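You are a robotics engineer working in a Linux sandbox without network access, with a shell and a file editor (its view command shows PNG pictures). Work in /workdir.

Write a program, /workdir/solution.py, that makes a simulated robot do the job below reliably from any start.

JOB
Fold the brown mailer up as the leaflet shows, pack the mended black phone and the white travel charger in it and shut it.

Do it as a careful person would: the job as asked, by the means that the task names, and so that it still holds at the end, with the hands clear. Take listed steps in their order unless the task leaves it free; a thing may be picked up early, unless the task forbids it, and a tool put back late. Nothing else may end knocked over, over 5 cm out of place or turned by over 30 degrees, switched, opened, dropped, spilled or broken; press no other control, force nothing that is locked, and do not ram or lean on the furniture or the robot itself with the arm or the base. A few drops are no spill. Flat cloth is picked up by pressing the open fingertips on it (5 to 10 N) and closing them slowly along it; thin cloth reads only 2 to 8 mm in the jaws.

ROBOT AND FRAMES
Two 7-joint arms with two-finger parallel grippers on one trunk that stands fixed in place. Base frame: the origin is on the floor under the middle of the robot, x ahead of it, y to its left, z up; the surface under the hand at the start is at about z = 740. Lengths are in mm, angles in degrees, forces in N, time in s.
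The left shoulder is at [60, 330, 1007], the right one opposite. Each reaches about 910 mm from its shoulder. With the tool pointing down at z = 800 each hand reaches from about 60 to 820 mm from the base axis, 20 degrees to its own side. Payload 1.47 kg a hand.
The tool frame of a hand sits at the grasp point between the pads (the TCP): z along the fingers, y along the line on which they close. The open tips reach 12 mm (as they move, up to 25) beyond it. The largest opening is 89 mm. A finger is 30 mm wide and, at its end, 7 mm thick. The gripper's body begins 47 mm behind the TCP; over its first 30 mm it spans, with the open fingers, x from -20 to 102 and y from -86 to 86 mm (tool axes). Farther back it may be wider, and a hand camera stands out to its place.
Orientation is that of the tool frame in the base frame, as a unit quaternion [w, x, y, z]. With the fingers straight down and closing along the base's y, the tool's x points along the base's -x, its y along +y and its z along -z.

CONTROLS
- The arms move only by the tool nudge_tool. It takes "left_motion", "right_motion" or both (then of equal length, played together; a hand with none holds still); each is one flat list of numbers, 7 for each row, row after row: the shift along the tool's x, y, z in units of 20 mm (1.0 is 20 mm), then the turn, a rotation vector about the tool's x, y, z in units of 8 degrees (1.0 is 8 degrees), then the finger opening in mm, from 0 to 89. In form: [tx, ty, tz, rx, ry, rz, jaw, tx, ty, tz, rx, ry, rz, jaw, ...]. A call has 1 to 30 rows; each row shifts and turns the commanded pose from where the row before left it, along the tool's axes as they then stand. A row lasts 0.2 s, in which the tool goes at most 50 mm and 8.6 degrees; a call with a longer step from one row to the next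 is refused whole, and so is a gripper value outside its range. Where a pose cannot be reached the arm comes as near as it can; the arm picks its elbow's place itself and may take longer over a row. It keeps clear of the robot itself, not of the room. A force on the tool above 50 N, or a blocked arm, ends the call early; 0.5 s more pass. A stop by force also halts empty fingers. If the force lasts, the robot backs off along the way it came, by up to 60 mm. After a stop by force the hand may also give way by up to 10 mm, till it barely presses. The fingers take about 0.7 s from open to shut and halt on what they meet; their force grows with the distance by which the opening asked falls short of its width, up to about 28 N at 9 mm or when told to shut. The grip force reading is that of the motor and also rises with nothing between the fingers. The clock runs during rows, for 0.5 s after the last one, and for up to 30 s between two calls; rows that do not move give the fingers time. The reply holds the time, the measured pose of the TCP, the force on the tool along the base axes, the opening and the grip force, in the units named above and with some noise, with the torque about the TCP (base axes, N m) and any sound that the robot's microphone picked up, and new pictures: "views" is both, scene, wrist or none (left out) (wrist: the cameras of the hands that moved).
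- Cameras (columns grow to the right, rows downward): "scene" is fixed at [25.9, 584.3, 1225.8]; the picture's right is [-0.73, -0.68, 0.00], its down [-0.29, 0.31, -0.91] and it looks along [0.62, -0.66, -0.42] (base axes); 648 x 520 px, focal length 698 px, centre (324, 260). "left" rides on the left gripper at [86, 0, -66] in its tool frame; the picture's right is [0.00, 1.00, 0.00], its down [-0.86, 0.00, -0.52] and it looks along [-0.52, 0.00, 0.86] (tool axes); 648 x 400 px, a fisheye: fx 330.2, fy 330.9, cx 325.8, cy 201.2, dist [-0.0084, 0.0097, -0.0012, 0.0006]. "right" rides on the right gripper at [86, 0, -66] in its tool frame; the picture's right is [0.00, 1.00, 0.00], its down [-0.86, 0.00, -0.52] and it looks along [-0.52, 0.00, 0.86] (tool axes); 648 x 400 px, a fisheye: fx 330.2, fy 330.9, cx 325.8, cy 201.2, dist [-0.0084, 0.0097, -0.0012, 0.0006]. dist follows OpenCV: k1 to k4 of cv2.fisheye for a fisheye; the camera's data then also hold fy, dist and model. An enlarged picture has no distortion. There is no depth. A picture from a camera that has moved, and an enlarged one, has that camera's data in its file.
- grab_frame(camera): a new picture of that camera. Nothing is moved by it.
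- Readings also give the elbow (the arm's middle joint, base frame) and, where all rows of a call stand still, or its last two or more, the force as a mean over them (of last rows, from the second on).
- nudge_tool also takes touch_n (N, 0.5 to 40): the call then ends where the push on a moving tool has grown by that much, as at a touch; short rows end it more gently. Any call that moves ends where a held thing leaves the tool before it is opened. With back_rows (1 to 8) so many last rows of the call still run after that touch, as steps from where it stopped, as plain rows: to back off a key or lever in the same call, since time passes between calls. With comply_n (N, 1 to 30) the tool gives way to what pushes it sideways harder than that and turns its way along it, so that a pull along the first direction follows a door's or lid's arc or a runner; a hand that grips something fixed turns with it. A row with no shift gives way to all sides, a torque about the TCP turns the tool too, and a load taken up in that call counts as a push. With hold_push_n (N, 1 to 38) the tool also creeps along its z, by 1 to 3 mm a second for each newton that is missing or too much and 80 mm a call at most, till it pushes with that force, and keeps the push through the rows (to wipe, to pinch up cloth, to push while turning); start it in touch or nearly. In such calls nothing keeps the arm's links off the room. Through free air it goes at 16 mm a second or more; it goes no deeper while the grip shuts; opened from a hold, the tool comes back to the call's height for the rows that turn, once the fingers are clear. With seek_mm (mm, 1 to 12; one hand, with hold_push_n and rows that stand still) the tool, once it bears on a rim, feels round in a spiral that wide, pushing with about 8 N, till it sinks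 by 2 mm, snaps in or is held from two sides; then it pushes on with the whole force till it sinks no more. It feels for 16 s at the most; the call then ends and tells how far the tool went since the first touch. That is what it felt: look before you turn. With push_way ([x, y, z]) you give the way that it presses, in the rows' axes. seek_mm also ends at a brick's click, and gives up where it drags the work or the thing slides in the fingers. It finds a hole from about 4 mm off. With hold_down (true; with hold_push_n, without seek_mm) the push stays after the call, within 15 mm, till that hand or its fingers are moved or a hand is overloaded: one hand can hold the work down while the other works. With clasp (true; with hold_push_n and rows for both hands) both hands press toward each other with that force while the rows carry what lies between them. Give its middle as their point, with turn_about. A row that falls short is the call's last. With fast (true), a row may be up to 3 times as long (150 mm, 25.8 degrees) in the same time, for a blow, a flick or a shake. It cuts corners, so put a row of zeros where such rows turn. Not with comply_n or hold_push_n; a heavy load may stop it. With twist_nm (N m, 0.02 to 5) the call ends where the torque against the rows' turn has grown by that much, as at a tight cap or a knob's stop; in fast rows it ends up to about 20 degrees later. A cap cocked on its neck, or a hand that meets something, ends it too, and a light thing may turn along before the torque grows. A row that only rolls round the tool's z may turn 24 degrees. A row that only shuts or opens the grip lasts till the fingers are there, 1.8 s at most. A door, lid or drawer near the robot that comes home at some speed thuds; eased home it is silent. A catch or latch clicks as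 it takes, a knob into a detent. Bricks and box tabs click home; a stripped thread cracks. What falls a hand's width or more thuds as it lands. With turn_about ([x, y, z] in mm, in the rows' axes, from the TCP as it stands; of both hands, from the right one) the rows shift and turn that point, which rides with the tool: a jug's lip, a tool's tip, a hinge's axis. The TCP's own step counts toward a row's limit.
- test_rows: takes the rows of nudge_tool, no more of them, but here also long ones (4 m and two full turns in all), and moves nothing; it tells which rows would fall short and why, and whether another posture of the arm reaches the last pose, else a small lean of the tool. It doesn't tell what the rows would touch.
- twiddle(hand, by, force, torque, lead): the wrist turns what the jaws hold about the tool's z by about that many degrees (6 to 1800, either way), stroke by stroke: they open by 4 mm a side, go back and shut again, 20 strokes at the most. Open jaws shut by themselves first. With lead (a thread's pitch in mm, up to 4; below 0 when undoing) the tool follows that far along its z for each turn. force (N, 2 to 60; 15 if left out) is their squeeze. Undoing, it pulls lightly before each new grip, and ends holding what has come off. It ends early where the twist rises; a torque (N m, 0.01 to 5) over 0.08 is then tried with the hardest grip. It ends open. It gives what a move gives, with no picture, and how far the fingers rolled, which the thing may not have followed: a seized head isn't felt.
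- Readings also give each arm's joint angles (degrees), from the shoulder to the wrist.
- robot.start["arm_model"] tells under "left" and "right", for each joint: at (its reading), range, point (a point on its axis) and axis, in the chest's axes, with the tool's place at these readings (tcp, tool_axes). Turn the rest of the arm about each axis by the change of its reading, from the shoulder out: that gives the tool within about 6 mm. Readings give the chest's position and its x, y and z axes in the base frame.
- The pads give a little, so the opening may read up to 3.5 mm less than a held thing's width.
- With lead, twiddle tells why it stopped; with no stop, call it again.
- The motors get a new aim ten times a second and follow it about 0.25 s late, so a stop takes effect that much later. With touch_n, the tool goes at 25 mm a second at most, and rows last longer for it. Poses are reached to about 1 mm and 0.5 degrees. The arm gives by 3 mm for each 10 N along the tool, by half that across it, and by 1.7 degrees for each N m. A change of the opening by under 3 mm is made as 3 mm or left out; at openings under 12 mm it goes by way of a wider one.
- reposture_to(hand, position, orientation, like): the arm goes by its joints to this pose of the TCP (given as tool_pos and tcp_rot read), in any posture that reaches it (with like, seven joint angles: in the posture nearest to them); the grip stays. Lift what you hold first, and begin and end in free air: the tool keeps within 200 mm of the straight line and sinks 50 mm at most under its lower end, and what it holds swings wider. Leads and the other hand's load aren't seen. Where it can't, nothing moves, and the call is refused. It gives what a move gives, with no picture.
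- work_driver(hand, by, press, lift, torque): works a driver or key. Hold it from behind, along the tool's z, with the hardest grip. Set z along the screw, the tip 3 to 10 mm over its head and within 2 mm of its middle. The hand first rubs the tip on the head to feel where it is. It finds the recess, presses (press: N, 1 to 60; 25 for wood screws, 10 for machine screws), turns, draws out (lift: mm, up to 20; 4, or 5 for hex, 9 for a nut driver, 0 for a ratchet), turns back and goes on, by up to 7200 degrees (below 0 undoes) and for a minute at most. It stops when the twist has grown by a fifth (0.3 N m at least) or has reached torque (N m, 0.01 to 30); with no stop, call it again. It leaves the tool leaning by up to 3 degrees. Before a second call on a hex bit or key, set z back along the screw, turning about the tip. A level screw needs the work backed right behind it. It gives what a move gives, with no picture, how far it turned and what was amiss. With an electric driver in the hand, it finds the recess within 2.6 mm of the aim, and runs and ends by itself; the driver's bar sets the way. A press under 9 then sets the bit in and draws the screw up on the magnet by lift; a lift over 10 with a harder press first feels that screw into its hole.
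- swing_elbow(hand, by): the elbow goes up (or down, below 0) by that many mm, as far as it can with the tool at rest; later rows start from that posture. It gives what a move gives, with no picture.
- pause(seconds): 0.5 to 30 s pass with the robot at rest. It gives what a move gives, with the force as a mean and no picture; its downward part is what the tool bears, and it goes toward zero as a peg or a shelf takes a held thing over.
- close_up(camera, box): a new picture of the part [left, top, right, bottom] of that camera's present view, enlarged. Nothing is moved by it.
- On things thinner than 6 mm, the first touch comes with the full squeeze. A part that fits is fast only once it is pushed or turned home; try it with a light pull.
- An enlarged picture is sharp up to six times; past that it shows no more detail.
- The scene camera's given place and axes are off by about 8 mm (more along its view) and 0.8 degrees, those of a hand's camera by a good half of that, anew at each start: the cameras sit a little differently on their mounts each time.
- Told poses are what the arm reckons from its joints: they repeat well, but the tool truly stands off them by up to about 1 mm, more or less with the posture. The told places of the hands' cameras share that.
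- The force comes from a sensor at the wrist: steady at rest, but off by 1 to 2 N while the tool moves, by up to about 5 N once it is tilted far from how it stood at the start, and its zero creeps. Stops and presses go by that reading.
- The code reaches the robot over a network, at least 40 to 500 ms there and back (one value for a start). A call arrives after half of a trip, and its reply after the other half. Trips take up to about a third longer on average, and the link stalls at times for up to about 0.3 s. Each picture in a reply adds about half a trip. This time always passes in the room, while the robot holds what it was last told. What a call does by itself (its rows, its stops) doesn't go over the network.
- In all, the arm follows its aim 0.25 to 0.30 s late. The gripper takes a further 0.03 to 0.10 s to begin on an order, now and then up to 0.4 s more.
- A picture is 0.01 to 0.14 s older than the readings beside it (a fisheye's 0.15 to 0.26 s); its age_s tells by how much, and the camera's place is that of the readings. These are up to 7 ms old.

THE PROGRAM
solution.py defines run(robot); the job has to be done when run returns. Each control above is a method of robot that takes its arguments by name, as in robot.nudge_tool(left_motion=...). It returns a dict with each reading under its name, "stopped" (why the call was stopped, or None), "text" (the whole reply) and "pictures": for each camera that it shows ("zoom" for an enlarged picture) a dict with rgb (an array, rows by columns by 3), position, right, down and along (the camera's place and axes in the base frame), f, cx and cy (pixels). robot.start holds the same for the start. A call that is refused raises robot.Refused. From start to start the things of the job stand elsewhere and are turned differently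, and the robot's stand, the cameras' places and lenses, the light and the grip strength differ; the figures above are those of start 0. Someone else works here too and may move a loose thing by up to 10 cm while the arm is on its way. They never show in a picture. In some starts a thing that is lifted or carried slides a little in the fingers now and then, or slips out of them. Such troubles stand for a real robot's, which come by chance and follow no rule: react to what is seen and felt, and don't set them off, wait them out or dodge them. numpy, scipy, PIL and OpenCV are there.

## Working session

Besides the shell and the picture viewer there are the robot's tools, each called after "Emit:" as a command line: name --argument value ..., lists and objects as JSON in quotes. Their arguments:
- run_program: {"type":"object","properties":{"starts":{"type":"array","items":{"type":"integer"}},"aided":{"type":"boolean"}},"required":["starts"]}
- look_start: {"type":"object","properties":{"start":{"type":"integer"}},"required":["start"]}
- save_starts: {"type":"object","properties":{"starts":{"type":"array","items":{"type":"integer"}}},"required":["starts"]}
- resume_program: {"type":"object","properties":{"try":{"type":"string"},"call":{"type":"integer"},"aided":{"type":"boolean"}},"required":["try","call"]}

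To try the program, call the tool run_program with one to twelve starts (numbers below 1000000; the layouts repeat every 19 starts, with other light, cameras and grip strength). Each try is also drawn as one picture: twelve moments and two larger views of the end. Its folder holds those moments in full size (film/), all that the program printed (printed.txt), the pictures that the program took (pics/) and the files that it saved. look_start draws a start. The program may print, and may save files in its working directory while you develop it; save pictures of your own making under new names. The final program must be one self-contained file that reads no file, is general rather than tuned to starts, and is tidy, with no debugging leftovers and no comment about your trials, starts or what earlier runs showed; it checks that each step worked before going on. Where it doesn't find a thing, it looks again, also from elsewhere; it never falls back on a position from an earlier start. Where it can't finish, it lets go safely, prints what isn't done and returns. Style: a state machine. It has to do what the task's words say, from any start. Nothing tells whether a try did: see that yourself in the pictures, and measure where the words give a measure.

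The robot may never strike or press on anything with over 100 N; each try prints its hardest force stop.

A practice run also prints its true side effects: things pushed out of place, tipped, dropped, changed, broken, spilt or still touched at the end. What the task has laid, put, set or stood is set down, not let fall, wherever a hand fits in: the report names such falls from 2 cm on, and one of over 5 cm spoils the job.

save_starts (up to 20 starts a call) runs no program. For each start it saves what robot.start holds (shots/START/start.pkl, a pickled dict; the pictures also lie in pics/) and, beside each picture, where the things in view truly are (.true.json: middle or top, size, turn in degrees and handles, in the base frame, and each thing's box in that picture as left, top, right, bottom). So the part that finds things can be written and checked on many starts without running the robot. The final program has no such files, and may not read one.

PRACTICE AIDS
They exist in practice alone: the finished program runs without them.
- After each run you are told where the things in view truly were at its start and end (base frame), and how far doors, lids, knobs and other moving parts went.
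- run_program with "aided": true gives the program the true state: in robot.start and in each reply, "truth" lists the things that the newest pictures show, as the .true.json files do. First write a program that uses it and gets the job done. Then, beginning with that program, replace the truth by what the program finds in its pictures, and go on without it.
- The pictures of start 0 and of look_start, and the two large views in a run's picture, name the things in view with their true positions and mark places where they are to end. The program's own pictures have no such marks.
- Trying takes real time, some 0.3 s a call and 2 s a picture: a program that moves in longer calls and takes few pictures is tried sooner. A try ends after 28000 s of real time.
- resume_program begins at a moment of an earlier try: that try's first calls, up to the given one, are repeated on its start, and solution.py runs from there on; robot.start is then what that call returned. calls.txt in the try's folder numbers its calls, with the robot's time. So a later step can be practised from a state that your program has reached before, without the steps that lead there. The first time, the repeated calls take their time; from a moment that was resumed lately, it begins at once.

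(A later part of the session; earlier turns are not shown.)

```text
truly, at the start (base frame, mm): brown mailer middle [556.0, -27.0, 741.0], turned -67.0 degrees; mended black phone middle [556.0, -278.0, 748.0], turned -129.0 degrees; brown mailer inside top [560.0, -26.0, 743.0], turned -67.0 degrees; white travel charger middle [595.0, 367.0, 751.0], turned 70.0 degrees; brown mailer left inner wall middle [485.0, 144.0, 741.0], turned to -0.0 degrees (shut 90.0, open 0.0); brown mailer left wall top middle [498.0, 114.0, 741.0], turned to -0.0 degrees (shut 90.0, open 0.0); brown mailer left outer wall middle [511.0, 82.0, 741.0], turned to -0.0 degrees (shut 90.0, open 0.0); brown mailer left front ear middle [441.0, 41.0, 741.0], turned to -0.0 degrees (shut 90.0, open 0.0); brown mailer right front ear middle [524.0, -158.0, 741.0], turned to -0.0 degrees (shut 90.0, open 0.0); brown mailer left back ear middle [589.0, 103.0, 741.0], turned to 0.0 degrees (shut 90.0, open 0.0); brown mailer front wall middle [481.0, -59.0, 741.0], turned to 0.0 degrees (shut 90.0, open 0.0); brown mailer right outer wall middle [602.0, -137.0, 741.0], turned to -0.0 degrees (shut 90.0, open 0.0); brown mailer right wall top middle [615.0, -168.0, 741.0], turned to -0.0 degrees (shut 90.0, open 0.0); brown mailer right inner wall middle [628.0, -199.0, 741.0], turned to -0.0 degrees (shut 90.0, open 0.0); brown mailer left lid wing middle [668.0, 127.0, 741.0], turned to 0.0 degrees (shut 90.0, open 0.0); brown mailer back wall middle [632.0, 4.0, 741.0], turned to -0.0 degrees (shut 90.0, open 0.0)
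truly, at the end (base frame, mm): brown mailer left wall top middle [478.0, -58.0, 802.0], turned to 91.2 degrees (shut 90.0, open 0.0); brown mailer right wall top middle [474.0, 112.0, 803.0], turned to 90.2 degrees (shut 90.0, open 0.0); brown mailer left lid wing middle [477.0, -50.0, 778.0], turned to 90.4 degrees (shut 90.0, open 0.0); brown mailer left outer wall middle [478.0, -62.0, 772.0], turned to 89.5 degrees (shut 90.0, open 0.0); brown mailer right lid wing middle [473.0, 104.0, 778.0], turned to 90.0 degrees (shut 90.0, open 0.0); brown mailer left inner wall middle [478.0, -54.0, 773.0], turned to 88.1 degrees (shut 90.0, open 0.0); brown mailer right outer wall middle [474.0, 116.0, 772.0], turned to 89.5 degrees (shut 90.0, open 0.0); brown mailer right inner wall middle [474.0, 108.0, 773.0], turned to 89.1 degrees (shut 90.0, open 0.0); brown mailer lid middle [476.0, 27.0, 800.0], turned to 91.4 degrees (shut 90.0, open 0.0); brown mailer front wall middle [528.0, 28.0, 772.0], turned to 89.2 degrees (shut 90.0, open 0.0); brown mailer tuck flap middle [525.0, 28.0, 771.0], turned to 88.2 degrees (shut 90.0, open 0.0); brown mailer back wall middle [425.0, 26.0, 772.0], turned to 91.2 degrees (shut 90.0, open 0.0); mailer leaflet middle [916.0, -6.0, 873.0], turned -94.0 degrees
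truly, parts that move: brown mailer left inner wall turns from 90 (shut) to 0 (open) degrees: -0 at the start, -0 to 108.7 on the way, 88.1 at the end; brown mailer left wall top turns from 90 (shut) to 0 (open) degrees: -0 at the start, -0 to 99.1 on the way, 91.2 at the end; brown mailer left outer wall turns from 90 (shut) to 0 (open) degrees: -0 at the start, -0 to 90.2 on the way, 89.5 at the end; brown mailer left front ear turns from 90 (shut) to 0 (open) degrees: -0 at the start, -8.6 to 156.2 on the way, 89.4 at the end; brown mailer right front ear turns from 90 (shut) to 0 (open) degrees: -0 at the start, -8.6 to 154.1 on the way, 89.4 at the end; brown mailer left back ear turns from 90 (shut) to 0 (open) degrees: 0 at the start, -54.6 to 152.7 on the way, 89.5 at the end; brown mailer front wall turns from 90 (shut) to 0 (open) degrees: 0 at the start, 0 to 138.7 on the way, 89.2 at the end; brown mailer right outer wall turns from 90 (shut) to 0 (open) degrees: -0 at the start, -0 to 90.4 on the way, 89.5 at the end
The mailer is folded, packed and shut.

start 120: the program ran to its end; ended at 964 s after 392 calls; force stops 0; side effects: none; picture: runs/072_start120/film.png
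truly, at the start (base frame, mm): brown mailer middle [570.0, 65.0, 741.0], turned 177.0 degrees; mended black phone middle [557.0, -279.0, 748.0], turned 142.0 degrees; brown mailer inside top [570.0, 61.0, 743.0], turned 177.0 degrees; white travel charger middle [548.0, 339.0, 751.0], turned 50.0 degrees; brown mailer right lid wing middle [462.0, -92.0, 741.0], turned to 0.0 degrees (shut 90.0, open 0.0); brown mailer tuck flap middle [557.0, -174.0, 741.0], turned to -0.0 degrees (shut 90.0, open 0.0); brown mailer lid middle [561.0, -97.0, 741.0], turned to -0.0 degrees (shut 90.0, open 0.0); brown mailer right back ear middle [458.0, -9.0, 741.0], turned to 0.0 degrees (shut 90.0, open 0.0); brown mailer back wall middle [565.0, -17.0, 741.0], turned to -0.0 degrees (shut 90.0, open 0.0); brown mailer right outer wall middle [451.0, 72.0, 741.0], turned to -0.0 degrees (shut 90.0, open 0.0); brown mailer right wall top middle [417.0, 74.0, 741.0], turned to -0.0 degrees (shut 90.0, open 0.0); brown mailer right inner wall middle [384.0, 76.0, 741.0], turned to -0.0 degrees (shut 90.0, open 0.0); brown mailer left lid wing middle [660.0, -103.0, 741.0], turned to 0.0 degrees (shut 90.0, open 0.0); brown mailer right front ear middle [467.0, 152.0, 741.0], turned to -0.0 degrees (shut 90.0, open 0.0); brown mailer left back ear middle [673.0, -21.0, 741.0], turned to 0.0 degrees (shut 90.0, open 0.0); brown mailer front wall middle [575.0, 147.0, 741.0], turned to 0.0 degrees (shut 90.0, open 0.0)
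truly, at the end (base frame, mm): brown mailer right wall top middle [474.0, 115.0, 802.0], turned to 90.5 degrees (shut 90.0, open 0.0); brown mailer left wall top middle [473.0, -56.0, 803.0], turned to 88.4 degrees (shut 90.0, open 0.0); brown mailer right lid wing middle [472.0, 106.0, 778.0], turned to 90.9 degrees (shut 90.0, open 0.0); brown mailer left lid wing middle [471.0, -47.0, 778.0], turned to 90.2 degrees (shut 90.0, open 0.0); brown mailer right outer wall middle [474.0, 118.0, 772.0], turned to 89.5 degrees (shut 90.0, open 0.0); brown mailer left outer wall middle [473.0, -59.0, 772.0], turned to 89.5 degrees (shut 90.0, open 0.0); brown mailer right inner wall middle [474.0, 111.0, 773.0], turned to 88.8 degrees (shut 90.0, open 0.0); brown mailer left inner wall middle [473.0, -52.0, 773.0], turned to 90.9 degrees (shut 90.0, open 0.0); brown mailer lid middle [473.0, 29.0, 800.0], turned to 91.4 degrees (shut 90.0, open 0.0); brown mailer front wall middle [525.0, 29.0, 772.0], turned to 89.2 degrees (shut 90.0, open 0.0); brown mailer tuck flap middle [522.0, 29.0, 771.0], turned to 88.2 degrees (shut 90.0, open 0.0); brown mailer back wall middle [422.0, 30.0, 772.0], turned to 91.2 degrees (shut 90.0, open 0.0); mailer leaflet middle [923.0, 0.0, 873.0], turned -90.0 degrees
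truly, parts that move: brown mailer right lid wing turns from 90 (shut) to 0 (open) degrees: 0 at the start, 0 to 157.7 on the way, 90.9 at the end; brown mailer tuck flap turns from 90 (shut) to 0 (open) degrees: -0 at the start, -0 to 142 on the way, 88.2 at the end; brown mailer lid turns from 90 (shut) to 0 (open) degrees: -0 at the start, -22.9 to 91.4 on the way, 91.4 at the end; brown mailer right back ear turns from 90 (shut) to 0 (open) degrees: 0 at the start, -49.1 to 154.8 on the way, 89.5 at the end; brown mailer back wall turns from 90 (shut) to 0 (open) degrees: -0 at the start, -0 to 152.2 on the way, 91.2 at the end; brown mailer right outer wall turns from 90 (shut) to 0 (open) degrees: -0 at the start, -0 to 90.4 on the way, 89.5 at the end; brown mailer right wall top turns from 90 (shut) to 0 (open) degrees: -0 at the start, -0 to 95.5 on the way, 90.5 at the end; brown mailer right inner wall turns from 90 (shut) to 0 (open) degrees: -0 at the start, -0 to 108.9 on the way, 88.8 at the end
The mailer is folded, packed and shut.

start 121: the program ran to its end; ended at 846 s after 386 calls; force stops 0; side effects: none; picture: runs/072_start121/film.png
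truly, at the start (base frame, mm): brown mailer middle [373.0, -146.0, 741.0], turned -100.0 degrees; mended black phone middle [484.0, -373.0, 748.0], turned 116.0 degrees; brown mailer inside top [376.0, -147.0, 743.0], turned -100.0 degrees; white travel charger middle [534.0, 273.0, 751.0], turned -101.0 degrees; brown mailer right lid wing middle [515.0, -273.0, 741.0], turned to 0.0 degrees (shut 90.0, open 0.0); brown mailer right back ear middle [433.0, -266.0, 741.0], turned to 0.0 degrees (shut 90.0, open 0.0); brown mailer right inner wall middle [340.0, -329.0, 741.0], turned to -0.0 degrees (shut 90.0, open 0.0); brown mailer right wall top middle [345.0, -296.0, 741.0], turned to -0.0 degrees (shut 90.0, open 0.0); brown mailer right outer wall middle [351.0, -263.0, 741.0], turned to -0.0 degrees (shut 90.0, open 0.0); brown mailer lid middle [532.0, -175.0, 741.0], turned to -0.0 degrees (shut 90.0, open 0.0); brown mailer back wall middle [453.0, -161.0, 741.0], turned to -0.0 degrees (shut 90.0, open 0.0); brown mailer tuck flap middle [608.0, -188.0, 741.0], turned to -0.0 degrees (shut 90.0, open 0.0); brown mailer left inner wall middle [406.0, 37.0, 741.0], turned to -0.0 degrees (shut 90.0, open 0.0); brown mailer left wall top middle [400.0, 4.0, 741.0], turned to -0.0 degrees (shut 90.0, open 0.0); brown mailer left outer wall middle [394.0, -29.0, 741.0], turned to -0.0 degrees (shut 90.0, open 0.0); brown mailer right front ear middle [274.0, -237.0, 741.0], turned to -0.0 degrees (shut 90.0, open 0.0)
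truly, at the end (base frame, mm): brown mailer middle [461.0, 34.0, 741.0], turned 90.0 degrees; brown mailer right wall top middle [461.0, 119.0, 803.0], turned to 86.8 degrees (shut 90.0, open 0.0); brown mailer left wall top middle [462.0, -51.0, 803.0], turned to 89.0 degrees (shut 90.0, open 0.0); brown mailer right lid wing middle [460.0, 111.0, 778.0], turned to 89.8 degrees (shut 90.0, open 0.0); brown mailer left lid wing middle [460.0, -43.0, 778.0], turned to 91.0 degrees (shut 90.0, open 0.0); brown mailer left outer wall middle [462.0, -55.0, 772.0], turned to 89.5 degrees (shut 90.0, open 0.0); brown mailer right outer wall middle [461.0, 122.0, 772.0], turned to 89.5 degrees (shut 90.0, open 0.0); brown mailer right inner wall middle [461.0, 115.0, 773.0], turned to 92.5 degrees (shut 90.0, open 0.0); brown mailer left inner wall middle [462.0, -48.0, 773.0], turned to 90.4 degrees (shut 90.0, open 0.0); brown mailer lid middle [461.0, 34.0, 800.0], turned to 91.4 degrees (shut 90.0, open 0.0); brown mailer front wall middle [513.0, 34.0, 772.0], turned to 89.2 degrees (shut 90.0, open 0.0); brown mailer tuck flap middle [510.0, 34.0, 771.0], turned to 88.2 degrees (shut 90.0, open 0.0); brown mailer back wall middle [411.0, 34.0, 772.0], turned to 91.2 degrees (shut 90.0, open 0.0); mailer leaflet middle [844.0, -70.0, 873.0], turned -102.0 degrees
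truly, parts that move: brown mailer right lid wing turns from 90 (shut) to 0 (open) degrees: 0 at the start, -0.6 to 156.9 on the way, 89.8 at the end; brown mailer right back ear turns from 90 (shut) to 0 (open) degrees: 0 at the start, -53.9 to 151 on the way, 89.5 at the end; brown mailer right inner wall turns from 90 (shut) to 0 (open) degrees: -0 at the start, -0 to 109 on the way, 92.5 at the end; brown mailer right wall top turns from 90 (shut) to 0 (open) degrees: -0 at the start, -1.1 to 95 on the way, 86.8 at the end; brown mailer right outer wall turns from 90 (shut) to 0 (open) degrees: -0 at the start, -0 to 90.4 on the way, 89.5 at the end; brown mailer lid turns from 90 (shut) to 0 (open) degrees: -0 at the start, -25.7 to 91.4 on the way, 91.4 at the end; brown mailer back wall turns from 90 (shut) to 0 (open) degrees: -0 at the start, -0 to 153.6 on the way, 91.2 at the end; brown mailer tuck flap turns from 90 (shut) to 0 (open) degrees: -0 at the start, -0 to 143.6 on the way, 88.2 at the end
The mailer is folded, packed and shut.

start 122: the program ran to its end; ended at 847 s after 380 calls; force stops 0; side effects: none; picture: runs/072_start122/film.png
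truly, at the start (base frame, mm): brown mailer middle [420.0, -37.0, 741.0], turned -80.0 degrees; mended black phone middle [440.0, -324.0, 748.0], turned -110.0 degrees; brown mailer inside top [424.0, -37.0, 743.0], turned -80.0 degrees; white travel charger middle [423.0, 257.0, 751.0], turned 77.0 degrees; brown mailer left inner wall middle [388.0, 146.0, 741.0], turned to -0.0 degrees (shut 90.0, open 0.0); brown mailer left wall top middle [394.0, 113.0, 741.0], turned to -0.0 degrees (shut 90.0, open 0.0); brown mailer left back ear middle [481.0, 82.0, 741.0], turned to 0.0 degrees (shut 90.0, open 0.0); brown mailer left outer wall middle [400.0, 80.0, 741.0], turned to -0.0 degrees (shut 90.0, open 0.0); brown mailer left lid wing middle [563.0, 88.0, 741.0], turned to 0.0 degrees (shut 90.0, open 0.0); brown mailer left front ear middle [322.0, 55.0, 741.0], turned to -0.0 degrees (shut 90.0, open 0.0); brown mailer back wall middle [501.0, -23.0, 741.0], turned to -0.0 degrees (shut 90.0, open 0.0); brown mailer lid middle [580.0, -10.0, 741.0], turned to -0.0 degrees (shut 90.0, open 0.0); brown mailer right inner wall middle [452.0, -220.0, 741.0], turned to -0.0 degrees (shut 90.0, open 0.0); brown mailer front wall middle [340.0, -51.0, 741.0], turned to 0.0 degrees (shut 90.0, open 0.0); brown mailer right wall top middle [446.0, -188.0, 741.0], turned to -0.0 degrees (shut 90.0, open 0.0); brown mailer right front ear middle [359.0, -157.0, 741.0], turned to -0.0 degrees (shut 90.0, open 0.0)
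truly, at the end (base frame, mm): brown mailer right wall top middle [461.0, 117.0, 802.0], turned to 91.2 degrees (shut 90.0, open 0.0); brown mailer left wall top middle [462.0, -54.0, 803.0], turned to 89.1 degrees (shut 90.0, open 0.0); brown mailer right lid wing middle [460.0, 108.0, 778.0], turned to 90.3 degrees (shut 90.0, open 0.0); brown mailer left lid wing middle [461.0, -45.0, 778.0], turned to 90.3 degrees (shut 90.0, open 0.0); brown mailer right outer wall middle [461.0, 120.0, 772.0], turned to 89.5 degrees (shut 90.0, open 0.0); brown mailer left outer wall middle [462.0, -57.0, 772.0], turned to 89.5 degrees (shut 90.0, open 0.0); brown mailer right inner wall middle [461.0, 113.0, 773.0], turned to 88.1 degrees (shut 90.0, open 0.0); brown mailer left inner wall middle [462.0, -50.0, 773.0], turned to 90.2 degrees (shut 90.0, open 0.0); brown mailer lid middle [462.0, 32.0, 800.0], turned to 91.3 degrees (shut 90.0, open 0.0); brown mailer front wall middle [514.0, 32.0, 772.0], turned to 89.2 degrees (shut 90.0, open 0.0); brown mailer tuck flap middle [511.0, 32.0, 771.0], turned to 88.3 degrees (shut 90.0, open 0.0); brown mailer back wall middle [411.0, 31.0, 772.0], turned to 91.2 degrees (shut 90.0, open 0.0); mailer leaflet middle [843.0, -69.0, 873.0], turned -110.0 degrees
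truly, parts that move: brown mailer left inner wall turns from 90 (shut) to 0 (open) degrees: -0 at the start, -0 to 108.5 on the way, 90.2 at the end; brown mailer left wall top turns from 90 (shut) to 0 (open) degrees: -0 at the start, -1 to 98.9 on the way, 89.1 at the end; brown mailer left back ear turns from 90 (shut) to 0 (open) degrees: 0 at the start, -64 to 151.6 on the way, 89.5 at the end; brown mailer left outer wall turns from 90 (shut) to 0 (open) degrees: -0 at the start, -0 to 90 on the way, 89.5 at the end; brown mailer left lid wing turns from 90 (shut) to 0 (open) degrees: 0 at the start, 0 to 157.2 on the way, 90.3 at the end; brown mailer left front ear turns from 90 (shut) to 0 (open) degrees: -0 at the start, -7 to 153.8 on the way, 89.4 at the end; brown mailer back wall turns from 90 (shut) to 0 (open) degrees: -0 at the start, -0 to 156.6 on the way, 91.2 at the end; brown mailer lid turns from 90 (shut) to 0 (open) degrees: -0 at the start, -30.3 to 91.4 on the way, 91.3 at the end
The mailer is folded, packed and shut.
```

View /workdir/runs/072_start118/film.png

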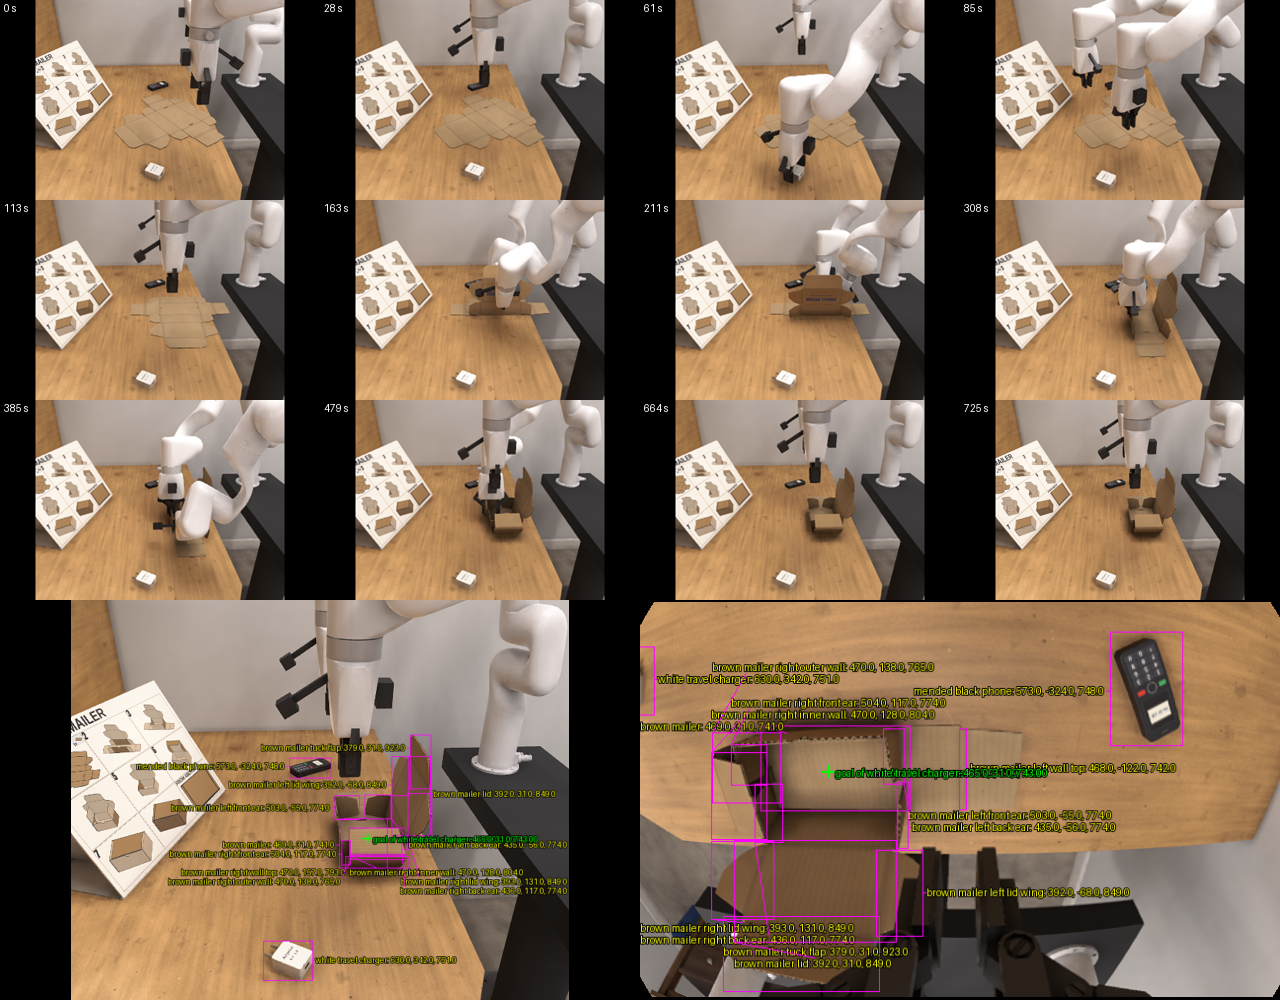

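```bash
cd /workdir/runs/072_start118; ls; ls pics | tr '\n' ' '; echo; cat printed.txt; head -c 1500 calls.txt; grep -n grab_frame calls.txt | cut -c1-70 | tr '\n' ';'
```

```text
calls.txt
film
film.png
pics
printed.txt
solution.py
000_left.json 000_left.png 000_right.json 000_right.png 000_scene.json 000_scene.png 001_left.json 001_left.png 002_right.json 002_right.png 009_left.json 009_left.png 010_right.json 010_right.png 016_left.json 016_left.png 017_right.json 017_right.png 022_right.json 022_right.png 038_left.json 038_left.png 039_right.json 039_right.png 044_left.json 044_left.png 059_left.json 059_left.png 060_right.json 060_right.png 078_left.json 078_left.png 079_right.json 079_right.png 103_left.json 103_left.png 126_left.json 126_left.png 127_right.json 127_right.png 163_left.json 163_left.png 164_right.json 164_right.png 168_left.json 168_left.png 169_right.json 169_right.png 181_right.json 181_right.png 203_right.json 203_right.png 210_left.json 210_left.png 211_right.json 211_right.png 217_left.json 217_left.png 238_left.json 238_left.png 268_left.json 268_left.png 275_left.json 275_left.png 276_right.json 276_right.png 280_left.json 280_left.png 281_right.json 281_right.png 287_left.json 287_left.png 300_left.json 300_left.png 307_left.json 307_left.png 308_right.json 308_right.png 312_left.json 312_left.png 313_right.json 313_right.png 319_left.json 319_left.png 332_left.json 332_left.png 339_left.json 339_left.png 340_right.json 340_right.png 344_left.json 344_left.png 345_right.json 345_right.png 351_left.json 351_left.png 364_left.json 364_left.png 371_left.json 371_left.png 372_right.json 372_right.png 376_left.json 376_left.png 377_right.json 377_right.png 382_left.json 382_left.png 396_left.json 396_left.png 402_left.json 402_left.png 403_right.json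 403_right.png 
Not done: left wall, and the steps after it.
1 0.1 s grab_frame
2 0.5 s grab_frame
3 1.8 s nudge_tool
4 7.8 s reposture_to
5 13.7 s reposture_to
6 15.1 s nudge_tool
7 15.3 s grab_frame
8 15.6 s grab_frame
9 16.9 s nudge_tool
10 19.7 s reposture_to
11 22.5 s reposture_to
12 23.9 s nudge_tool
13 24.1 s grab_frame
14 24.4 s grab_frame
15 28.5 s nudge_tool
16 30.4 s reposture_to
17 31.9 s nudge_tool
18 32.1 s grab_frame
19 34.0 s nudge_tool
20 36.2 s nudge_tool
21 37.2 s nudge_tool
22 39.1 s nudge_tool
23 40.5 s nudge_tool
24 42.9 s nudge_tool
25 44.3 s nudge_tool
26 45.5 s nudge_tool
27 46.6 s nudge_tool
28 48.8 s reposture_to
29 50.7 s nudge_tool
30 51.0 s grab_frame
31 51.3 s grab_frame
32 54.1 s nudge_tool
33 56.2 s reposture_to
34 57.6 s nudge_tool
35 57.9 s grab_frame
36 59.1 s nudge_tool
37 61.3 s nudge_tool
38 62.3 s nudge_tool
39 63.7 s nudge_tool
40 65.3 s nudge_tool
41 67.6 s nudge_tool
42 68.8 s nudge_tool
43 70.1 s nudge_tool
44 71.5 s nudge_tool
45 73.6 s reposture_to
46 75.6 s nudge_tool
47 75.8 s grab_frame
48 76.1 s grab_frame
49 79.1 s nudge_tool
50 81.2 s reposture_to
51 84.5 s reposture_to
52 86.4 s nudge_tool
53 88.5 s nudge_tool
54 90.7 s nudge_tool
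55 92.3 s nudge_tool
56 98.2 s nudge_tool
57 99.5 s nudge_tool
58 102.2 s nudge_tool
59 106.7 s reposture_to
60 108.9 s nudge_tool
61 109.1 s grab_frame
62 109.4 s grab_frame
63 112.6 s nudge_tool
64 114.7 s reposture_to
65 117.0 s nudge_tool
66 117.9 s nudge_tool
67 119.9 s nudge_tool
68 121.3 s nudge_tool
69 123.3 s nudge_tool
70 124.3 s nudge_tool
71 1251:1 0.1 s grab_frame;2:2 0.5 s grab_frame;7:7 15.3 s grab_frame;8:8 15.6 s grab_frame;13:13 24.1 s grab_frame;14:14 24.4 s grab_frame;18:18 32.1 s grab_frame;30:30 51.0 s grab_frame;31:31 51.3 s grab_frame;35:35 57.9 s grab_frame;47:47 75.8 s grab_frame;48:48 76.1 s grab_frame;61:61 109.1 s grab_frame;62:62 109.4 s grab_frame;82:82 141.3 s grab_frame;100:100 188.5 s grab_frame;101:101 188.8 s grab_frame;132:132 260.1 s grab_frame;133:133 260.4 s grab_frame;137:137 271.2 s grab_frame;138:138 271.5 s grab_frame;148:148 295.6 s grab_frame;167:167 342.9 s grab_frame;174:174 358.3 s grab_frame;175:175 358.6 s grab_frame;180:180 368.9 s grab_frame;199:199 416.1 s grab_frame;227:227 474.8 s grab_frame;233:233 487.5 s grab_frame;234:234 487.8 s grab_frame;238:238 495.3 s grab_frame;239:239 495.7 s grab_frame;244:244 505.0 s grab_frame;257:257 529.3 s grab_frame;263:263 541.3 s grab_frame;264:264 541.6 s grab_frame;268:268 553.9 s grab_frame;269:269 554.2 s grab_frame;274:274 568.0 s grab_frame;287:287 592.5 s grab_frame;293:293 606.2 s grab_frame;294:294 606.6 s grab_frame;298:298 619.1 s grab_frame;299:299 619.4 s grab_frame;304:304 628.8 s grab_frame;317:317 653.0 s grab_frame;323:323 665.1 s grab_frame;324:324 665.5 s grab_frame;328:328 677.9 s grab_frame;329:329 678.2 s grab_frame;334:334 687.7 s grab_frame;347:347 712.0 s grab_frame;353:353 724.2 s grab_frame;354:354 724.8 s grab_frame;
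```

```bash
cd /workdir/runs/072_start118; sed -n 199,262p calls.txt | tr '\n' ';'; ls film; python3 - <<'E'
from PIL import Image
n=['238_left','268_left','275_left','276_right','287_left','300_left']
W=Image.new('RGB',(648*2,400*3))
for i,k in enumerate(n): W.paste(Image.open(f'pics/{k}.png'),(648*(i%2),400*(i//2)))
W.save('/tmp/m.png')
E
echo; cd ../072_start117; grep -n grab_frame calls.txt | cut -d: -f2 | tr '\n' ';'
```

```text
199 416.1 s grab_frame;200 421.4 s nudge_tool;201 422.4 s nudge_tool;202 423.4 s nudge_tool;203 425.0 s nudge_tool;204 426.4 s nudge_tool;205 428.0 s nudge_tool;206 429.1 s nudge_tool;207 430.3 s nudge_tool;208 431.3 s nudge_tool;209 432.3 s nudge_tool;210 434.7 s nudge_tool;211 437.3 s nudge_tool;212 438.5 s nudge_tool;213 440.9 s nudge_tool;214 444.4 s nudge_tool;215 447.9 s nudge_tool;216 454.7 s nudge_tool;217 456.3 s nudge_tool;218 457.5 s nudge_tool;219 463.1 s nudge_tool;220 465.7 s nudge_tool;221 466.9 s nudge_tool;222 468.0 s nudge_tool;223 469.2 s nudge_tool;224 471.2 s nudge_tool;225 472.3 s nudge_tool;226 474.5 s nudge_tool;227 474.8 s grab_frame;228 478.8 s nudge_tool;229 480.9 s nudge_tool;230 483.3 s nudge_tool;231 485.9 s reposture_to;232 487.2 s nudge_tool;233 487.5 s grab_frame;234 487.8 s grab_frame;235 490.9 s nudge_tool;236 493.7 s reposture_to;237 495.1 s nudge_tool;238 495.3 s grab_frame;239 495.7 s grab_frame;240 500.2 s nudge_tool;241 502.0 s nudge_tool;242 503.4 s nudge_tool;243 504.8 s nudge_tool;244 505.0 s grab_frame;245 507.1 s nudge_tool;246 508.8 s reposture_to;247 510.6 s nudge_tool;248 511.8 s nudge_tool;249 517.4 s nudge_tool;250 520.0 s nudge_tool;251 521.2 s nudge_tool;252 522.4 s nudge_tool;253 523.6 s nudge_tool;254 525.7 s nudge_tool;255 526.9 s nudge_tool;256 529.1 s nudge_tool;257 529.3 s grab_frame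;258 532.6 s nudge_tool;259 534.8 s nudge_tool;260 537.1 s nudge_tool;261 539.7 s reposture_to;262 541.1 s nudge_tool;00_0s.png
01_28s.png
02_61s.png
03_85s.png
04_113s.png
05_163s.png
06_211s.png
07_308s.png
08_385s.png
09_479s.png
10_664s.png
11_725s.png

1 0.1 s grab_frame;2 0.4 s grab_frame;7 14.9 s grab_frame;8 15.1 s grab_frame;13 23.2 s grab_frame;14 23.5 s grab_frame;16 29.2 s grab_frame;26 44.7 s grab_frame;27 45.0 s grab_frame;31 52.1 s grab_frame;43 70.5 s grab_frame;44 70.8 s grab_frame;58 104.8 s grab_frame;59 105.0 s grab_frame;79 136.5 s grab_frame;97 181.8 s grab_frame;98 182.0 s grab_frame;130 251.0 s grab_frame;131 251.2 s grab_frame;135 261.2 s grab_frame;136 261.5 s grab_frame;146 285.0 s grab_frame;165 332.1 s grab_frame;172 347.0 s grab_frame;173 347.3 s grab_frame;178 356.5 s grab_frame;197 403.0 s grab_frame;224 459.7 s grab_frame;231 474.9 s grab_frame;232 475.1 s grab_frame;237 484.7 s grab_frame;265 539.7 s grab_frame;271 551.6 s grab_frame;272 551.9 s grab_frame;274 556.6 s grab_frame;280 568.1 s grab_frame;289 588.1 s grab_frame;290 588.4 s grab_frame;294 595.9 s grab_frame;304 610.4 s grab_frame;305 610.6 s grab_frame;309 618.0 s grab_frame;315 627.3 s grab_frame;324 647.7 s grab_frame;325 648.0 s grab_frame;331 657.7 s grab_frame;341 680.2 s grab_frame;351 707.0 s grab_frame;358 718.8 s grab_frame;359 719.0 s grab_frame;364 728.2 s grab_frame;374 749.9 s grab_frame;380 761.3 s grab_frame;381 761.5 s grab_frame;397 802.0 s grab_frame;398 802.2 s grab_frame;
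```

View /tmp/m.png

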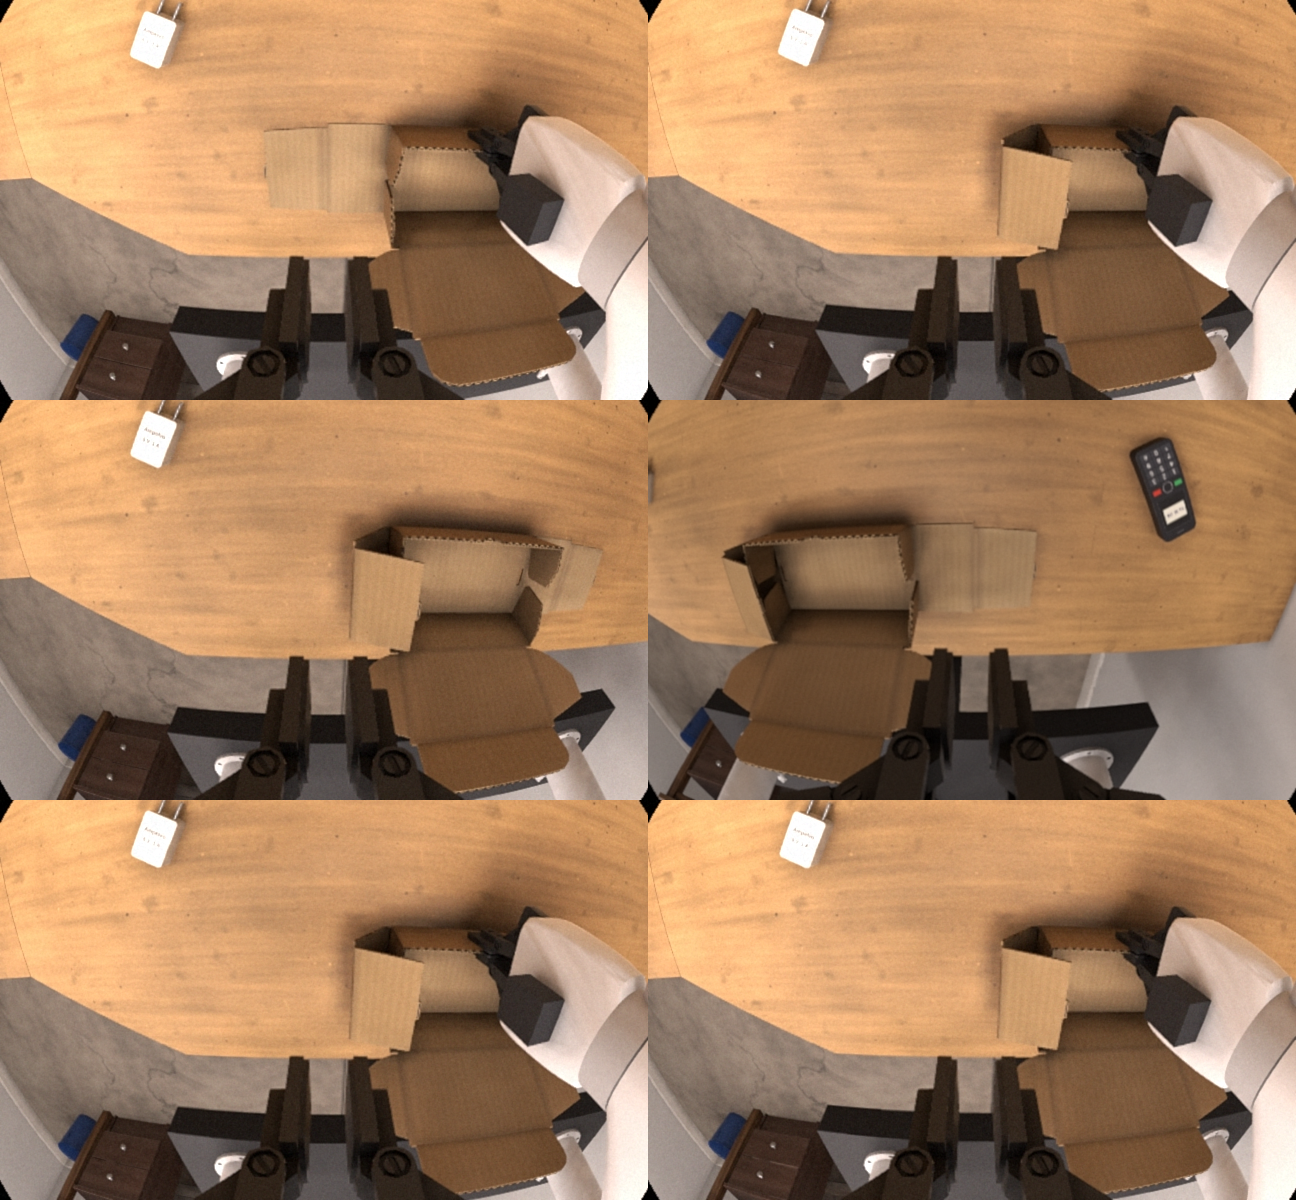

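```bash
cd /workdir/dev; cat mkres.py dbg.py aid.py load.py
```

```text
# mkres.py run look -> python text that rebuilds the Job's state after that look
import sys,pickle,numpy as np
d=pickle.load(open(f'/workdir/runs/{sys.argv[1]}/look{int(sys.argv[2]):02d}.pkl','rb'))
T=d['truth']; things={n:[(t['centre'],t['yaw']) for k,t in T.items() if n in k][0] for n in ('phone','charger')}
print(f'''
def resumed(robot, packed=("phone", "charger"), holder=None, holds=None):
    robot.start["arm_model"] = MODEL; robot.start.setdefault("chest position", [0, 0, 1007])
    _note(None, robot.start); J = Job(Proxy(robot))
    J.box = Frame({[float(x) for x in d['guess'][0]]}, {float(d['guess'][1])}); J.angle = { {k:float(v) for k,v in d['est'].items()} }
    J.edge = {float(d['edge'])}; J.packed = set(packed); J.holder, J.holds = holder, holds
    J.sight.mount = {{h: np.array(m) for h, m in { {h:[float(x) for x in m] for h,m in d['mount'].items()} }.items()}}
    J.things = {{n: (Frame((*c[:2], TABLE), y + (90 if n == "phone" else 90)), THINGS[n][1]) for n, (c, y) in {things}.items()}}
    return J
''')
print('''
def carry_on(J):
    global Job
    J.survey = lambda: None; Job = lambda robot: J; _run(None)
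''')

np.set_printoptions(precision=1, suppress=True, linewidth=200)
TRUE = {}
FRESH = []
SHOWN = {}
def _note(self, r):
    if r.get('truth') is not None:
        FRESH[:] = [t['name'].replace('brown mailer ', '') for t in r['truth']]
        for t in r['truth']: TRUE[t['name'].replace('brown mailer ', '')] = t
    extra = [l for l in r['text'].split('\n') if l and l != 'taken' and not l.startswith(('left_', 'right_', 'chest', 'time_s', 'left joints allow', 'right joints allow')) and not l.startswith(('hardest press', 'stops so far')) and 'as much as was asked' not in l and 'f, cx and cy' not in l]
    if r.get('right_elbow') and r['right_elbow'][1] < -440: extra.append(f'ELBOW {r["right_elbow"]}')
    if extra: print('   >>', ' | '.join(extra)[:300])
_call = Hands.call
def _traced(self, control, **a):
    _call(self, control, **a); _note(self, self.reply)
Hands.call = _traced
def true_frame():
    m = TRUE['brown mailer']; yaw = m['yaw']
    a = np.array(m['centre'][:2]); R = rot(Z, yaw)[:2, :2]
    piv = {'back wall': (0, 51.5), 'front wall': (0, -51.5), 'left outer wall': (-88.3, 0), 'right outer wall': (88.3, 0)}
    P = [(np.zeros(2), a)] + [(np.array(v), np.array(TRUE[n]['pivot'][:2])) for n, v in piv.items() if n in FRESH]
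    L = np.array([p[0] for p in P]); Wd = np.array([p[1] for p in P])
    if len(P) > 2:
        l, w = L - L.mean(0), Wd - Wd.mean(0)
        y2 = np.degrees(np.arctan2((l[:, 0] * w[:, 1] - l[:, 1] * w[:, 0]).sum(), (l * w).sum()))
        yaw += .5 * np.clip(wrap(y2 - yaw), -.9, .9)
    o = (Wd - L @ rot(Z, yaw)[:2, :2].T).mean(0)
    return Frame([*o, 740], yaw)
def angles(tag=''):
    m = TRUE['brown mailer']
    short = lambda n: ''.join(w[0] for w in n.split()) if n != 'lid' else n
    print('   ', tag, 'box', m['centre'], m['yaw'], m['tilt'], ' '.join(f"{short(n)}={TRUE[n]['now']:.0f}" for n in sorted(FRESH) if 'now' in TRUE[n] and abs(TRUE[n]['now'] - SHOWN.get(n, 0)) > 1.9))
    for n in FRESH:
        if 'now' in TRUE[n] and abs(TRUE[n]['now'] - SHOWN.get(n, 0)) > 1.9: SHOWN[n] = TRUE[n]['now']
def peek(H, cam='scene', tag=''):
    _note(None, H.robot.grab_frame(camera=cam)); angles(tag)
def rep(H, B, tag='', hands=HANDS):
    print(f"[{H.reply['time_s']:.0f}] {tag}", *[f"| {h[0]} tip{B.local(H.read(h).tip)} F{H.force(h) @ B.M} w{H.width(h)}" for h in hands])
def joints(H, h): print('   ', h, np.round(H.reply[h + '_joint angles']))
import pickle
NAMES = {'back wall': 'back', 'front wall': 'front', 'lid': 'lid', 'tuck flap': 'tuck'}
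for a, b in (('left', 'right'), ('right', 'left')):
    NAMES.update({f'{a} back ear': f'{b} back ear', f'{a} front ear': f'{b} front ear', f'{a} lid wing': f'{b} wing', f'{a} outer wall': f'{b} wall', f'{a} wall top': f'{b} ridge', f'{a} inner wall': f'{b} lining'})
LOG = [0]; STEP = ['']
def true_angles(): return {v: TRUE[k]['now'] for k, v in NAMES.items() if k in TRUE}
MODEL = {'left': {'at': [44.23, -18.02, -7.76, 118.25, -2.42, 79.71, -142.59], 'range': [[-175.0, 175.0], [-116.0, 118.0], [-175.0, 175.0], [-3.0, 181.0], [-175.0, 175.0], [-95.0, 178.0], [-175.0, 175.0]], 'point': [[60.0, 330.0, 0.0], [60.0, 330.0, 0.0], [-5.0, 393.2, 278.6], [35.4, 363.8, 294.7], [316.6, 153.9, 309.2], [316.6, 153.9, 309.2], [376.9, 107.9, 212.1]], 'axis': [[0.0, 0.0, -1.0], [0.6975, 0.7165, 0.0], [0.2217, -0.2158, -0.9509], [0.5992, 0.7995, -0.0418], [-0.7826, 0.5959, 0.1801], [0.6058, 0.7956, -0.0002], [0.0013, -0.0007, 1.0]], 'slides': [False, False, False, False, False, False, False], 'tcp': [376.7, 108.0, 62.3], 'tool_axes': [[-1.0, -0.0022, 0.0013], [-0.0022, 1.0, 0.0007], [-0.0013, 0.0007, -1.0]]}, 'right': {'at': [-31.52, 24.92, 50.98, 89.62, -19.82, 74.98, -157.99], 'range': [[-175.0, 175.0], [-116.0, 118.0], [-175.0, 175.0], [-3.0, 181.0], [-175.0, 175.0], [-95.0, 178.0], [-175.0, 175.0]], 'point': [[60.0, -330.0, 0.0], [60.0, -330.0, 0.0], [165.2, -394.5, 265.7], [212.1, -375.4, 251.8], [546.1, -268.6, 233.5], [546.1, -268.6, 233.5], [616.6, -240.0, 136.5]], 'axis': [[0.0, 0.0, 1.0], [0.5228, 0.8525, 0.0], [0.3592, -0.2202, 0.9069], [-0.2716, 0.905, 0.3273], [0.8953, 0.3624, -0.2592], [-0.3752, 0.9269, -0.0001], [0.0001, -0.0001, -1.0]], 'slides': [False, False, False, False, False, False, False], 'tcp': [616.6, -240.1, -13.3], 'tool_axes': [[-1.0, -0.0005, -0.0001], [-0.0005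, 1.0, -0.0001], [0.0001, -0.0001, -1.0]]}}
SEEN = []
def log(J, tag):
    B = true_frame() if 'brown mailer' in TRUE else J.box
    pickle.dump(dict(tag=tag, step=STEP[0], views=SEEN[:], box=(B.o, B.yaw), guess=(J.box.o, J.box.yaw), angles=true_angles(), est=dict(J.angle), hoped=dict(J.hoped), fresh=[NAMES[k] for k in FRESH if k in NAMES], truth=dict(TRUE), mount=J.sight.mount, edge=J.edge, holder=J.holder, hands={h: (J.H.read(h).p, J.H.read(h).R, J.H.width(h)) for h in HANDS}), open(f'look{LOG[0]:02d}.pkl', 'wb'))
    LOG[0] += 1; SEEN.clear()
def wrap_method(cls, name, after):
    f = getattr(cls, name)
    def g(self, *a, **k):
        r = f(self, *a, **k); after(self, r, *a); return r
    setattr(cls, name, g)
wrap_method(Job, 'picture', lambda J, v, h: SEEN.append((v.data, h, J.H.read(h).p, J.H.read(h).R, J.H.width(h))))
wrap_method(Job, 'glance', lambda J, r, h, name, *a: (log(J, name), r or print('   glance: no', name)))
wrap_method(Job, 'survey', lambda J, r: (log(J, 'survey'), print('   edge', J.edge, J.box.o[:2], round(J.box.yaw), [t and t[0].o[:2] for t in J.things.values()])))
Q = []
wrap_method(Match, 'fit', lambda M, r, *a: Q.append(round(r[2] * 100)))
_look = Job.look
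LINE = []
def short(n): return ''.join(w[0] for w in n.split()) if ' ' in n else n
def traced_look(J, *hands):
    Q.clear(); hoped = [n for n in J.hoped if 'ridge' not in n and 'lining' not in n]; log0 = J.box; before = dict(J.angle), dict(J.hoped)
    try: _look(J, *hands)
    finally:
        s = f'L{LOG[0]}q' + '/'.join(map(str, Q)); T = true_angles()
        if 'brown mailer' in TRUE:
            B = true_frame(); e = B.local(J.box.o)[:2]; y = wrap(J.box.yaw - B.yaw)
            if np.abs(e).max() > 2.5 or abs(y) > 1.3: s += f' ERR{e[0]:.0f},{e[1]:.0f},{y:.1f}'
            hoped += [n for n in T if n not in hoped and n in [NAMES.get(k) for k in FRESH] and abs(T[n] - J.angle[n]) > 10]
        if np.linalg.norm(J.box.o - log0.o) > 6: s += f' moved{(J.box.o - log0.o)[:2].round()}'
        s += ''.join(f' {short(n)}={J.angle[n]:.0f}' + (f'({T[n]:.0f})' if n in T and abs(T[n] - J.angle[n]) > 4 else '') for n in hoped)
        LINE.append(s); TRUE['before'] = (log0.o, log0.yaw, *before); log(J, 'look')
Job.look = traced_look
def traced_state(name):
    f = getattr(Job, name)
    def g(J):
        STEP[0] = name; t = J.H.reply['time_s']
        try: f(J)
        except Trouble:
            rep(J.H, J.box, 'TROUBLE'); raise
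        finally:
            print(f'{t:.0f} {name}:', ' | '.join(LINE)); LINE.clear()
    setattr(Job, name, g)
for n in 'survey recover clear_area drag_blank turn_blank raise_tuck back_wall front_wall place_box right_ears left_ears left_wall right_wall pack_phone pack_charger right_wing tuck_flap left_wing shut_lid'.split(): traced_state(n)
class Proxy:
    def __init__(self, robot): self._r = robot
    def __getattr__(self, k): return getattr(self._r, k)
    def grab_frame(self, **a):
        r = self._r.grab_frame(**a); _note(None, r); return r
_run = run
def run(robot):
    _note(None, robot.start); _run(Proxy(robot))
wrap_method(Job, 'prise', lambda J, r, h, F, *a: LINE.append(f'slid{F.local(r.o)[1]:.1f}'))
exec(open('/workdir/dev/core.py').read()); exec(open('/workdir/dev/sight.py').read()); exec(open('/workdir/dev/track.py').read())
import json,glob,pickle,time,sys
np.set_printoptions(precision=2,suppress=True,linewidth=200)
def quatR(q): return Rotation.from_quat([*q[1:],q[0]]).as_matrix()
def shot(s):
    T={}
    for f in glob.glob(f'/workdir/shots/{s}/pics/*.true.json'):
        d=json.load(open(f)); d=d if isinstance(d,list) else d.get('things',d)
        for t in d: T[t['name']]=t
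    st=pickle.load(open(f'/workdir/shots/{s}/start.pkl','rb'))
    return [View(st['pictures'][h],h,Pose(st[h+'_tool_pos'],quatR(st[h+'_tcp_rot']),89)) for h in HANDS],T
def look(run,i):
    d=pickle.load(open(glob.glob(f'/workdir/runs/{run}/**/look{i:02d}.pkl',recursive=True)[0],'rb'))
    d['V']=[View(v[0],v[1],Pose(*v[2:]) if len(v)>3 else Pose(v[0]['position']-v[2]@vec(86,0,-66),v[2],89),Pose(*d['hands'][OTHER[v[1]]]) if d['tag']=='look' and 'hands' in d else None) for v in d['views']]; d['angles']={**dict.fromkeys(PANELS,0.),**d['angles']}; d['B']=Frame(*d['box']); d['S']=Sight(); d['S'].mount=d['mount']; return d
def bgr(v): return np.ascontiguousarray(v.data['rgb'][...,::-1])
def turbo(a,k=255,o=60): return cv2.applyColorMap(np.nan_to_num(a*k+o).clip(0,255).astype(np.uint8),cv2.COLORMAP_TURBO)

def draw(d,v,B,A,k=2):
    im=cv2.resize(bgr(v),None,fx=k,fy=k,interpolation=cv2.INTER_CUBIC)
    im[cv2.resize(np.uint8(v.hidden),None,fx=k,fy=k,interpolation=0)>0,1]//=2
    p,_=edges_in_sight(A,B.local(v.place(d['S'].mount[v.hand])[0]))
    for q in d['S'].pixels(v,B.world(p)): cv2.circle(im,tuple(np.int32(((q+.5)*k-.5).round())),1,(255,255,0),-1)
    return im
```

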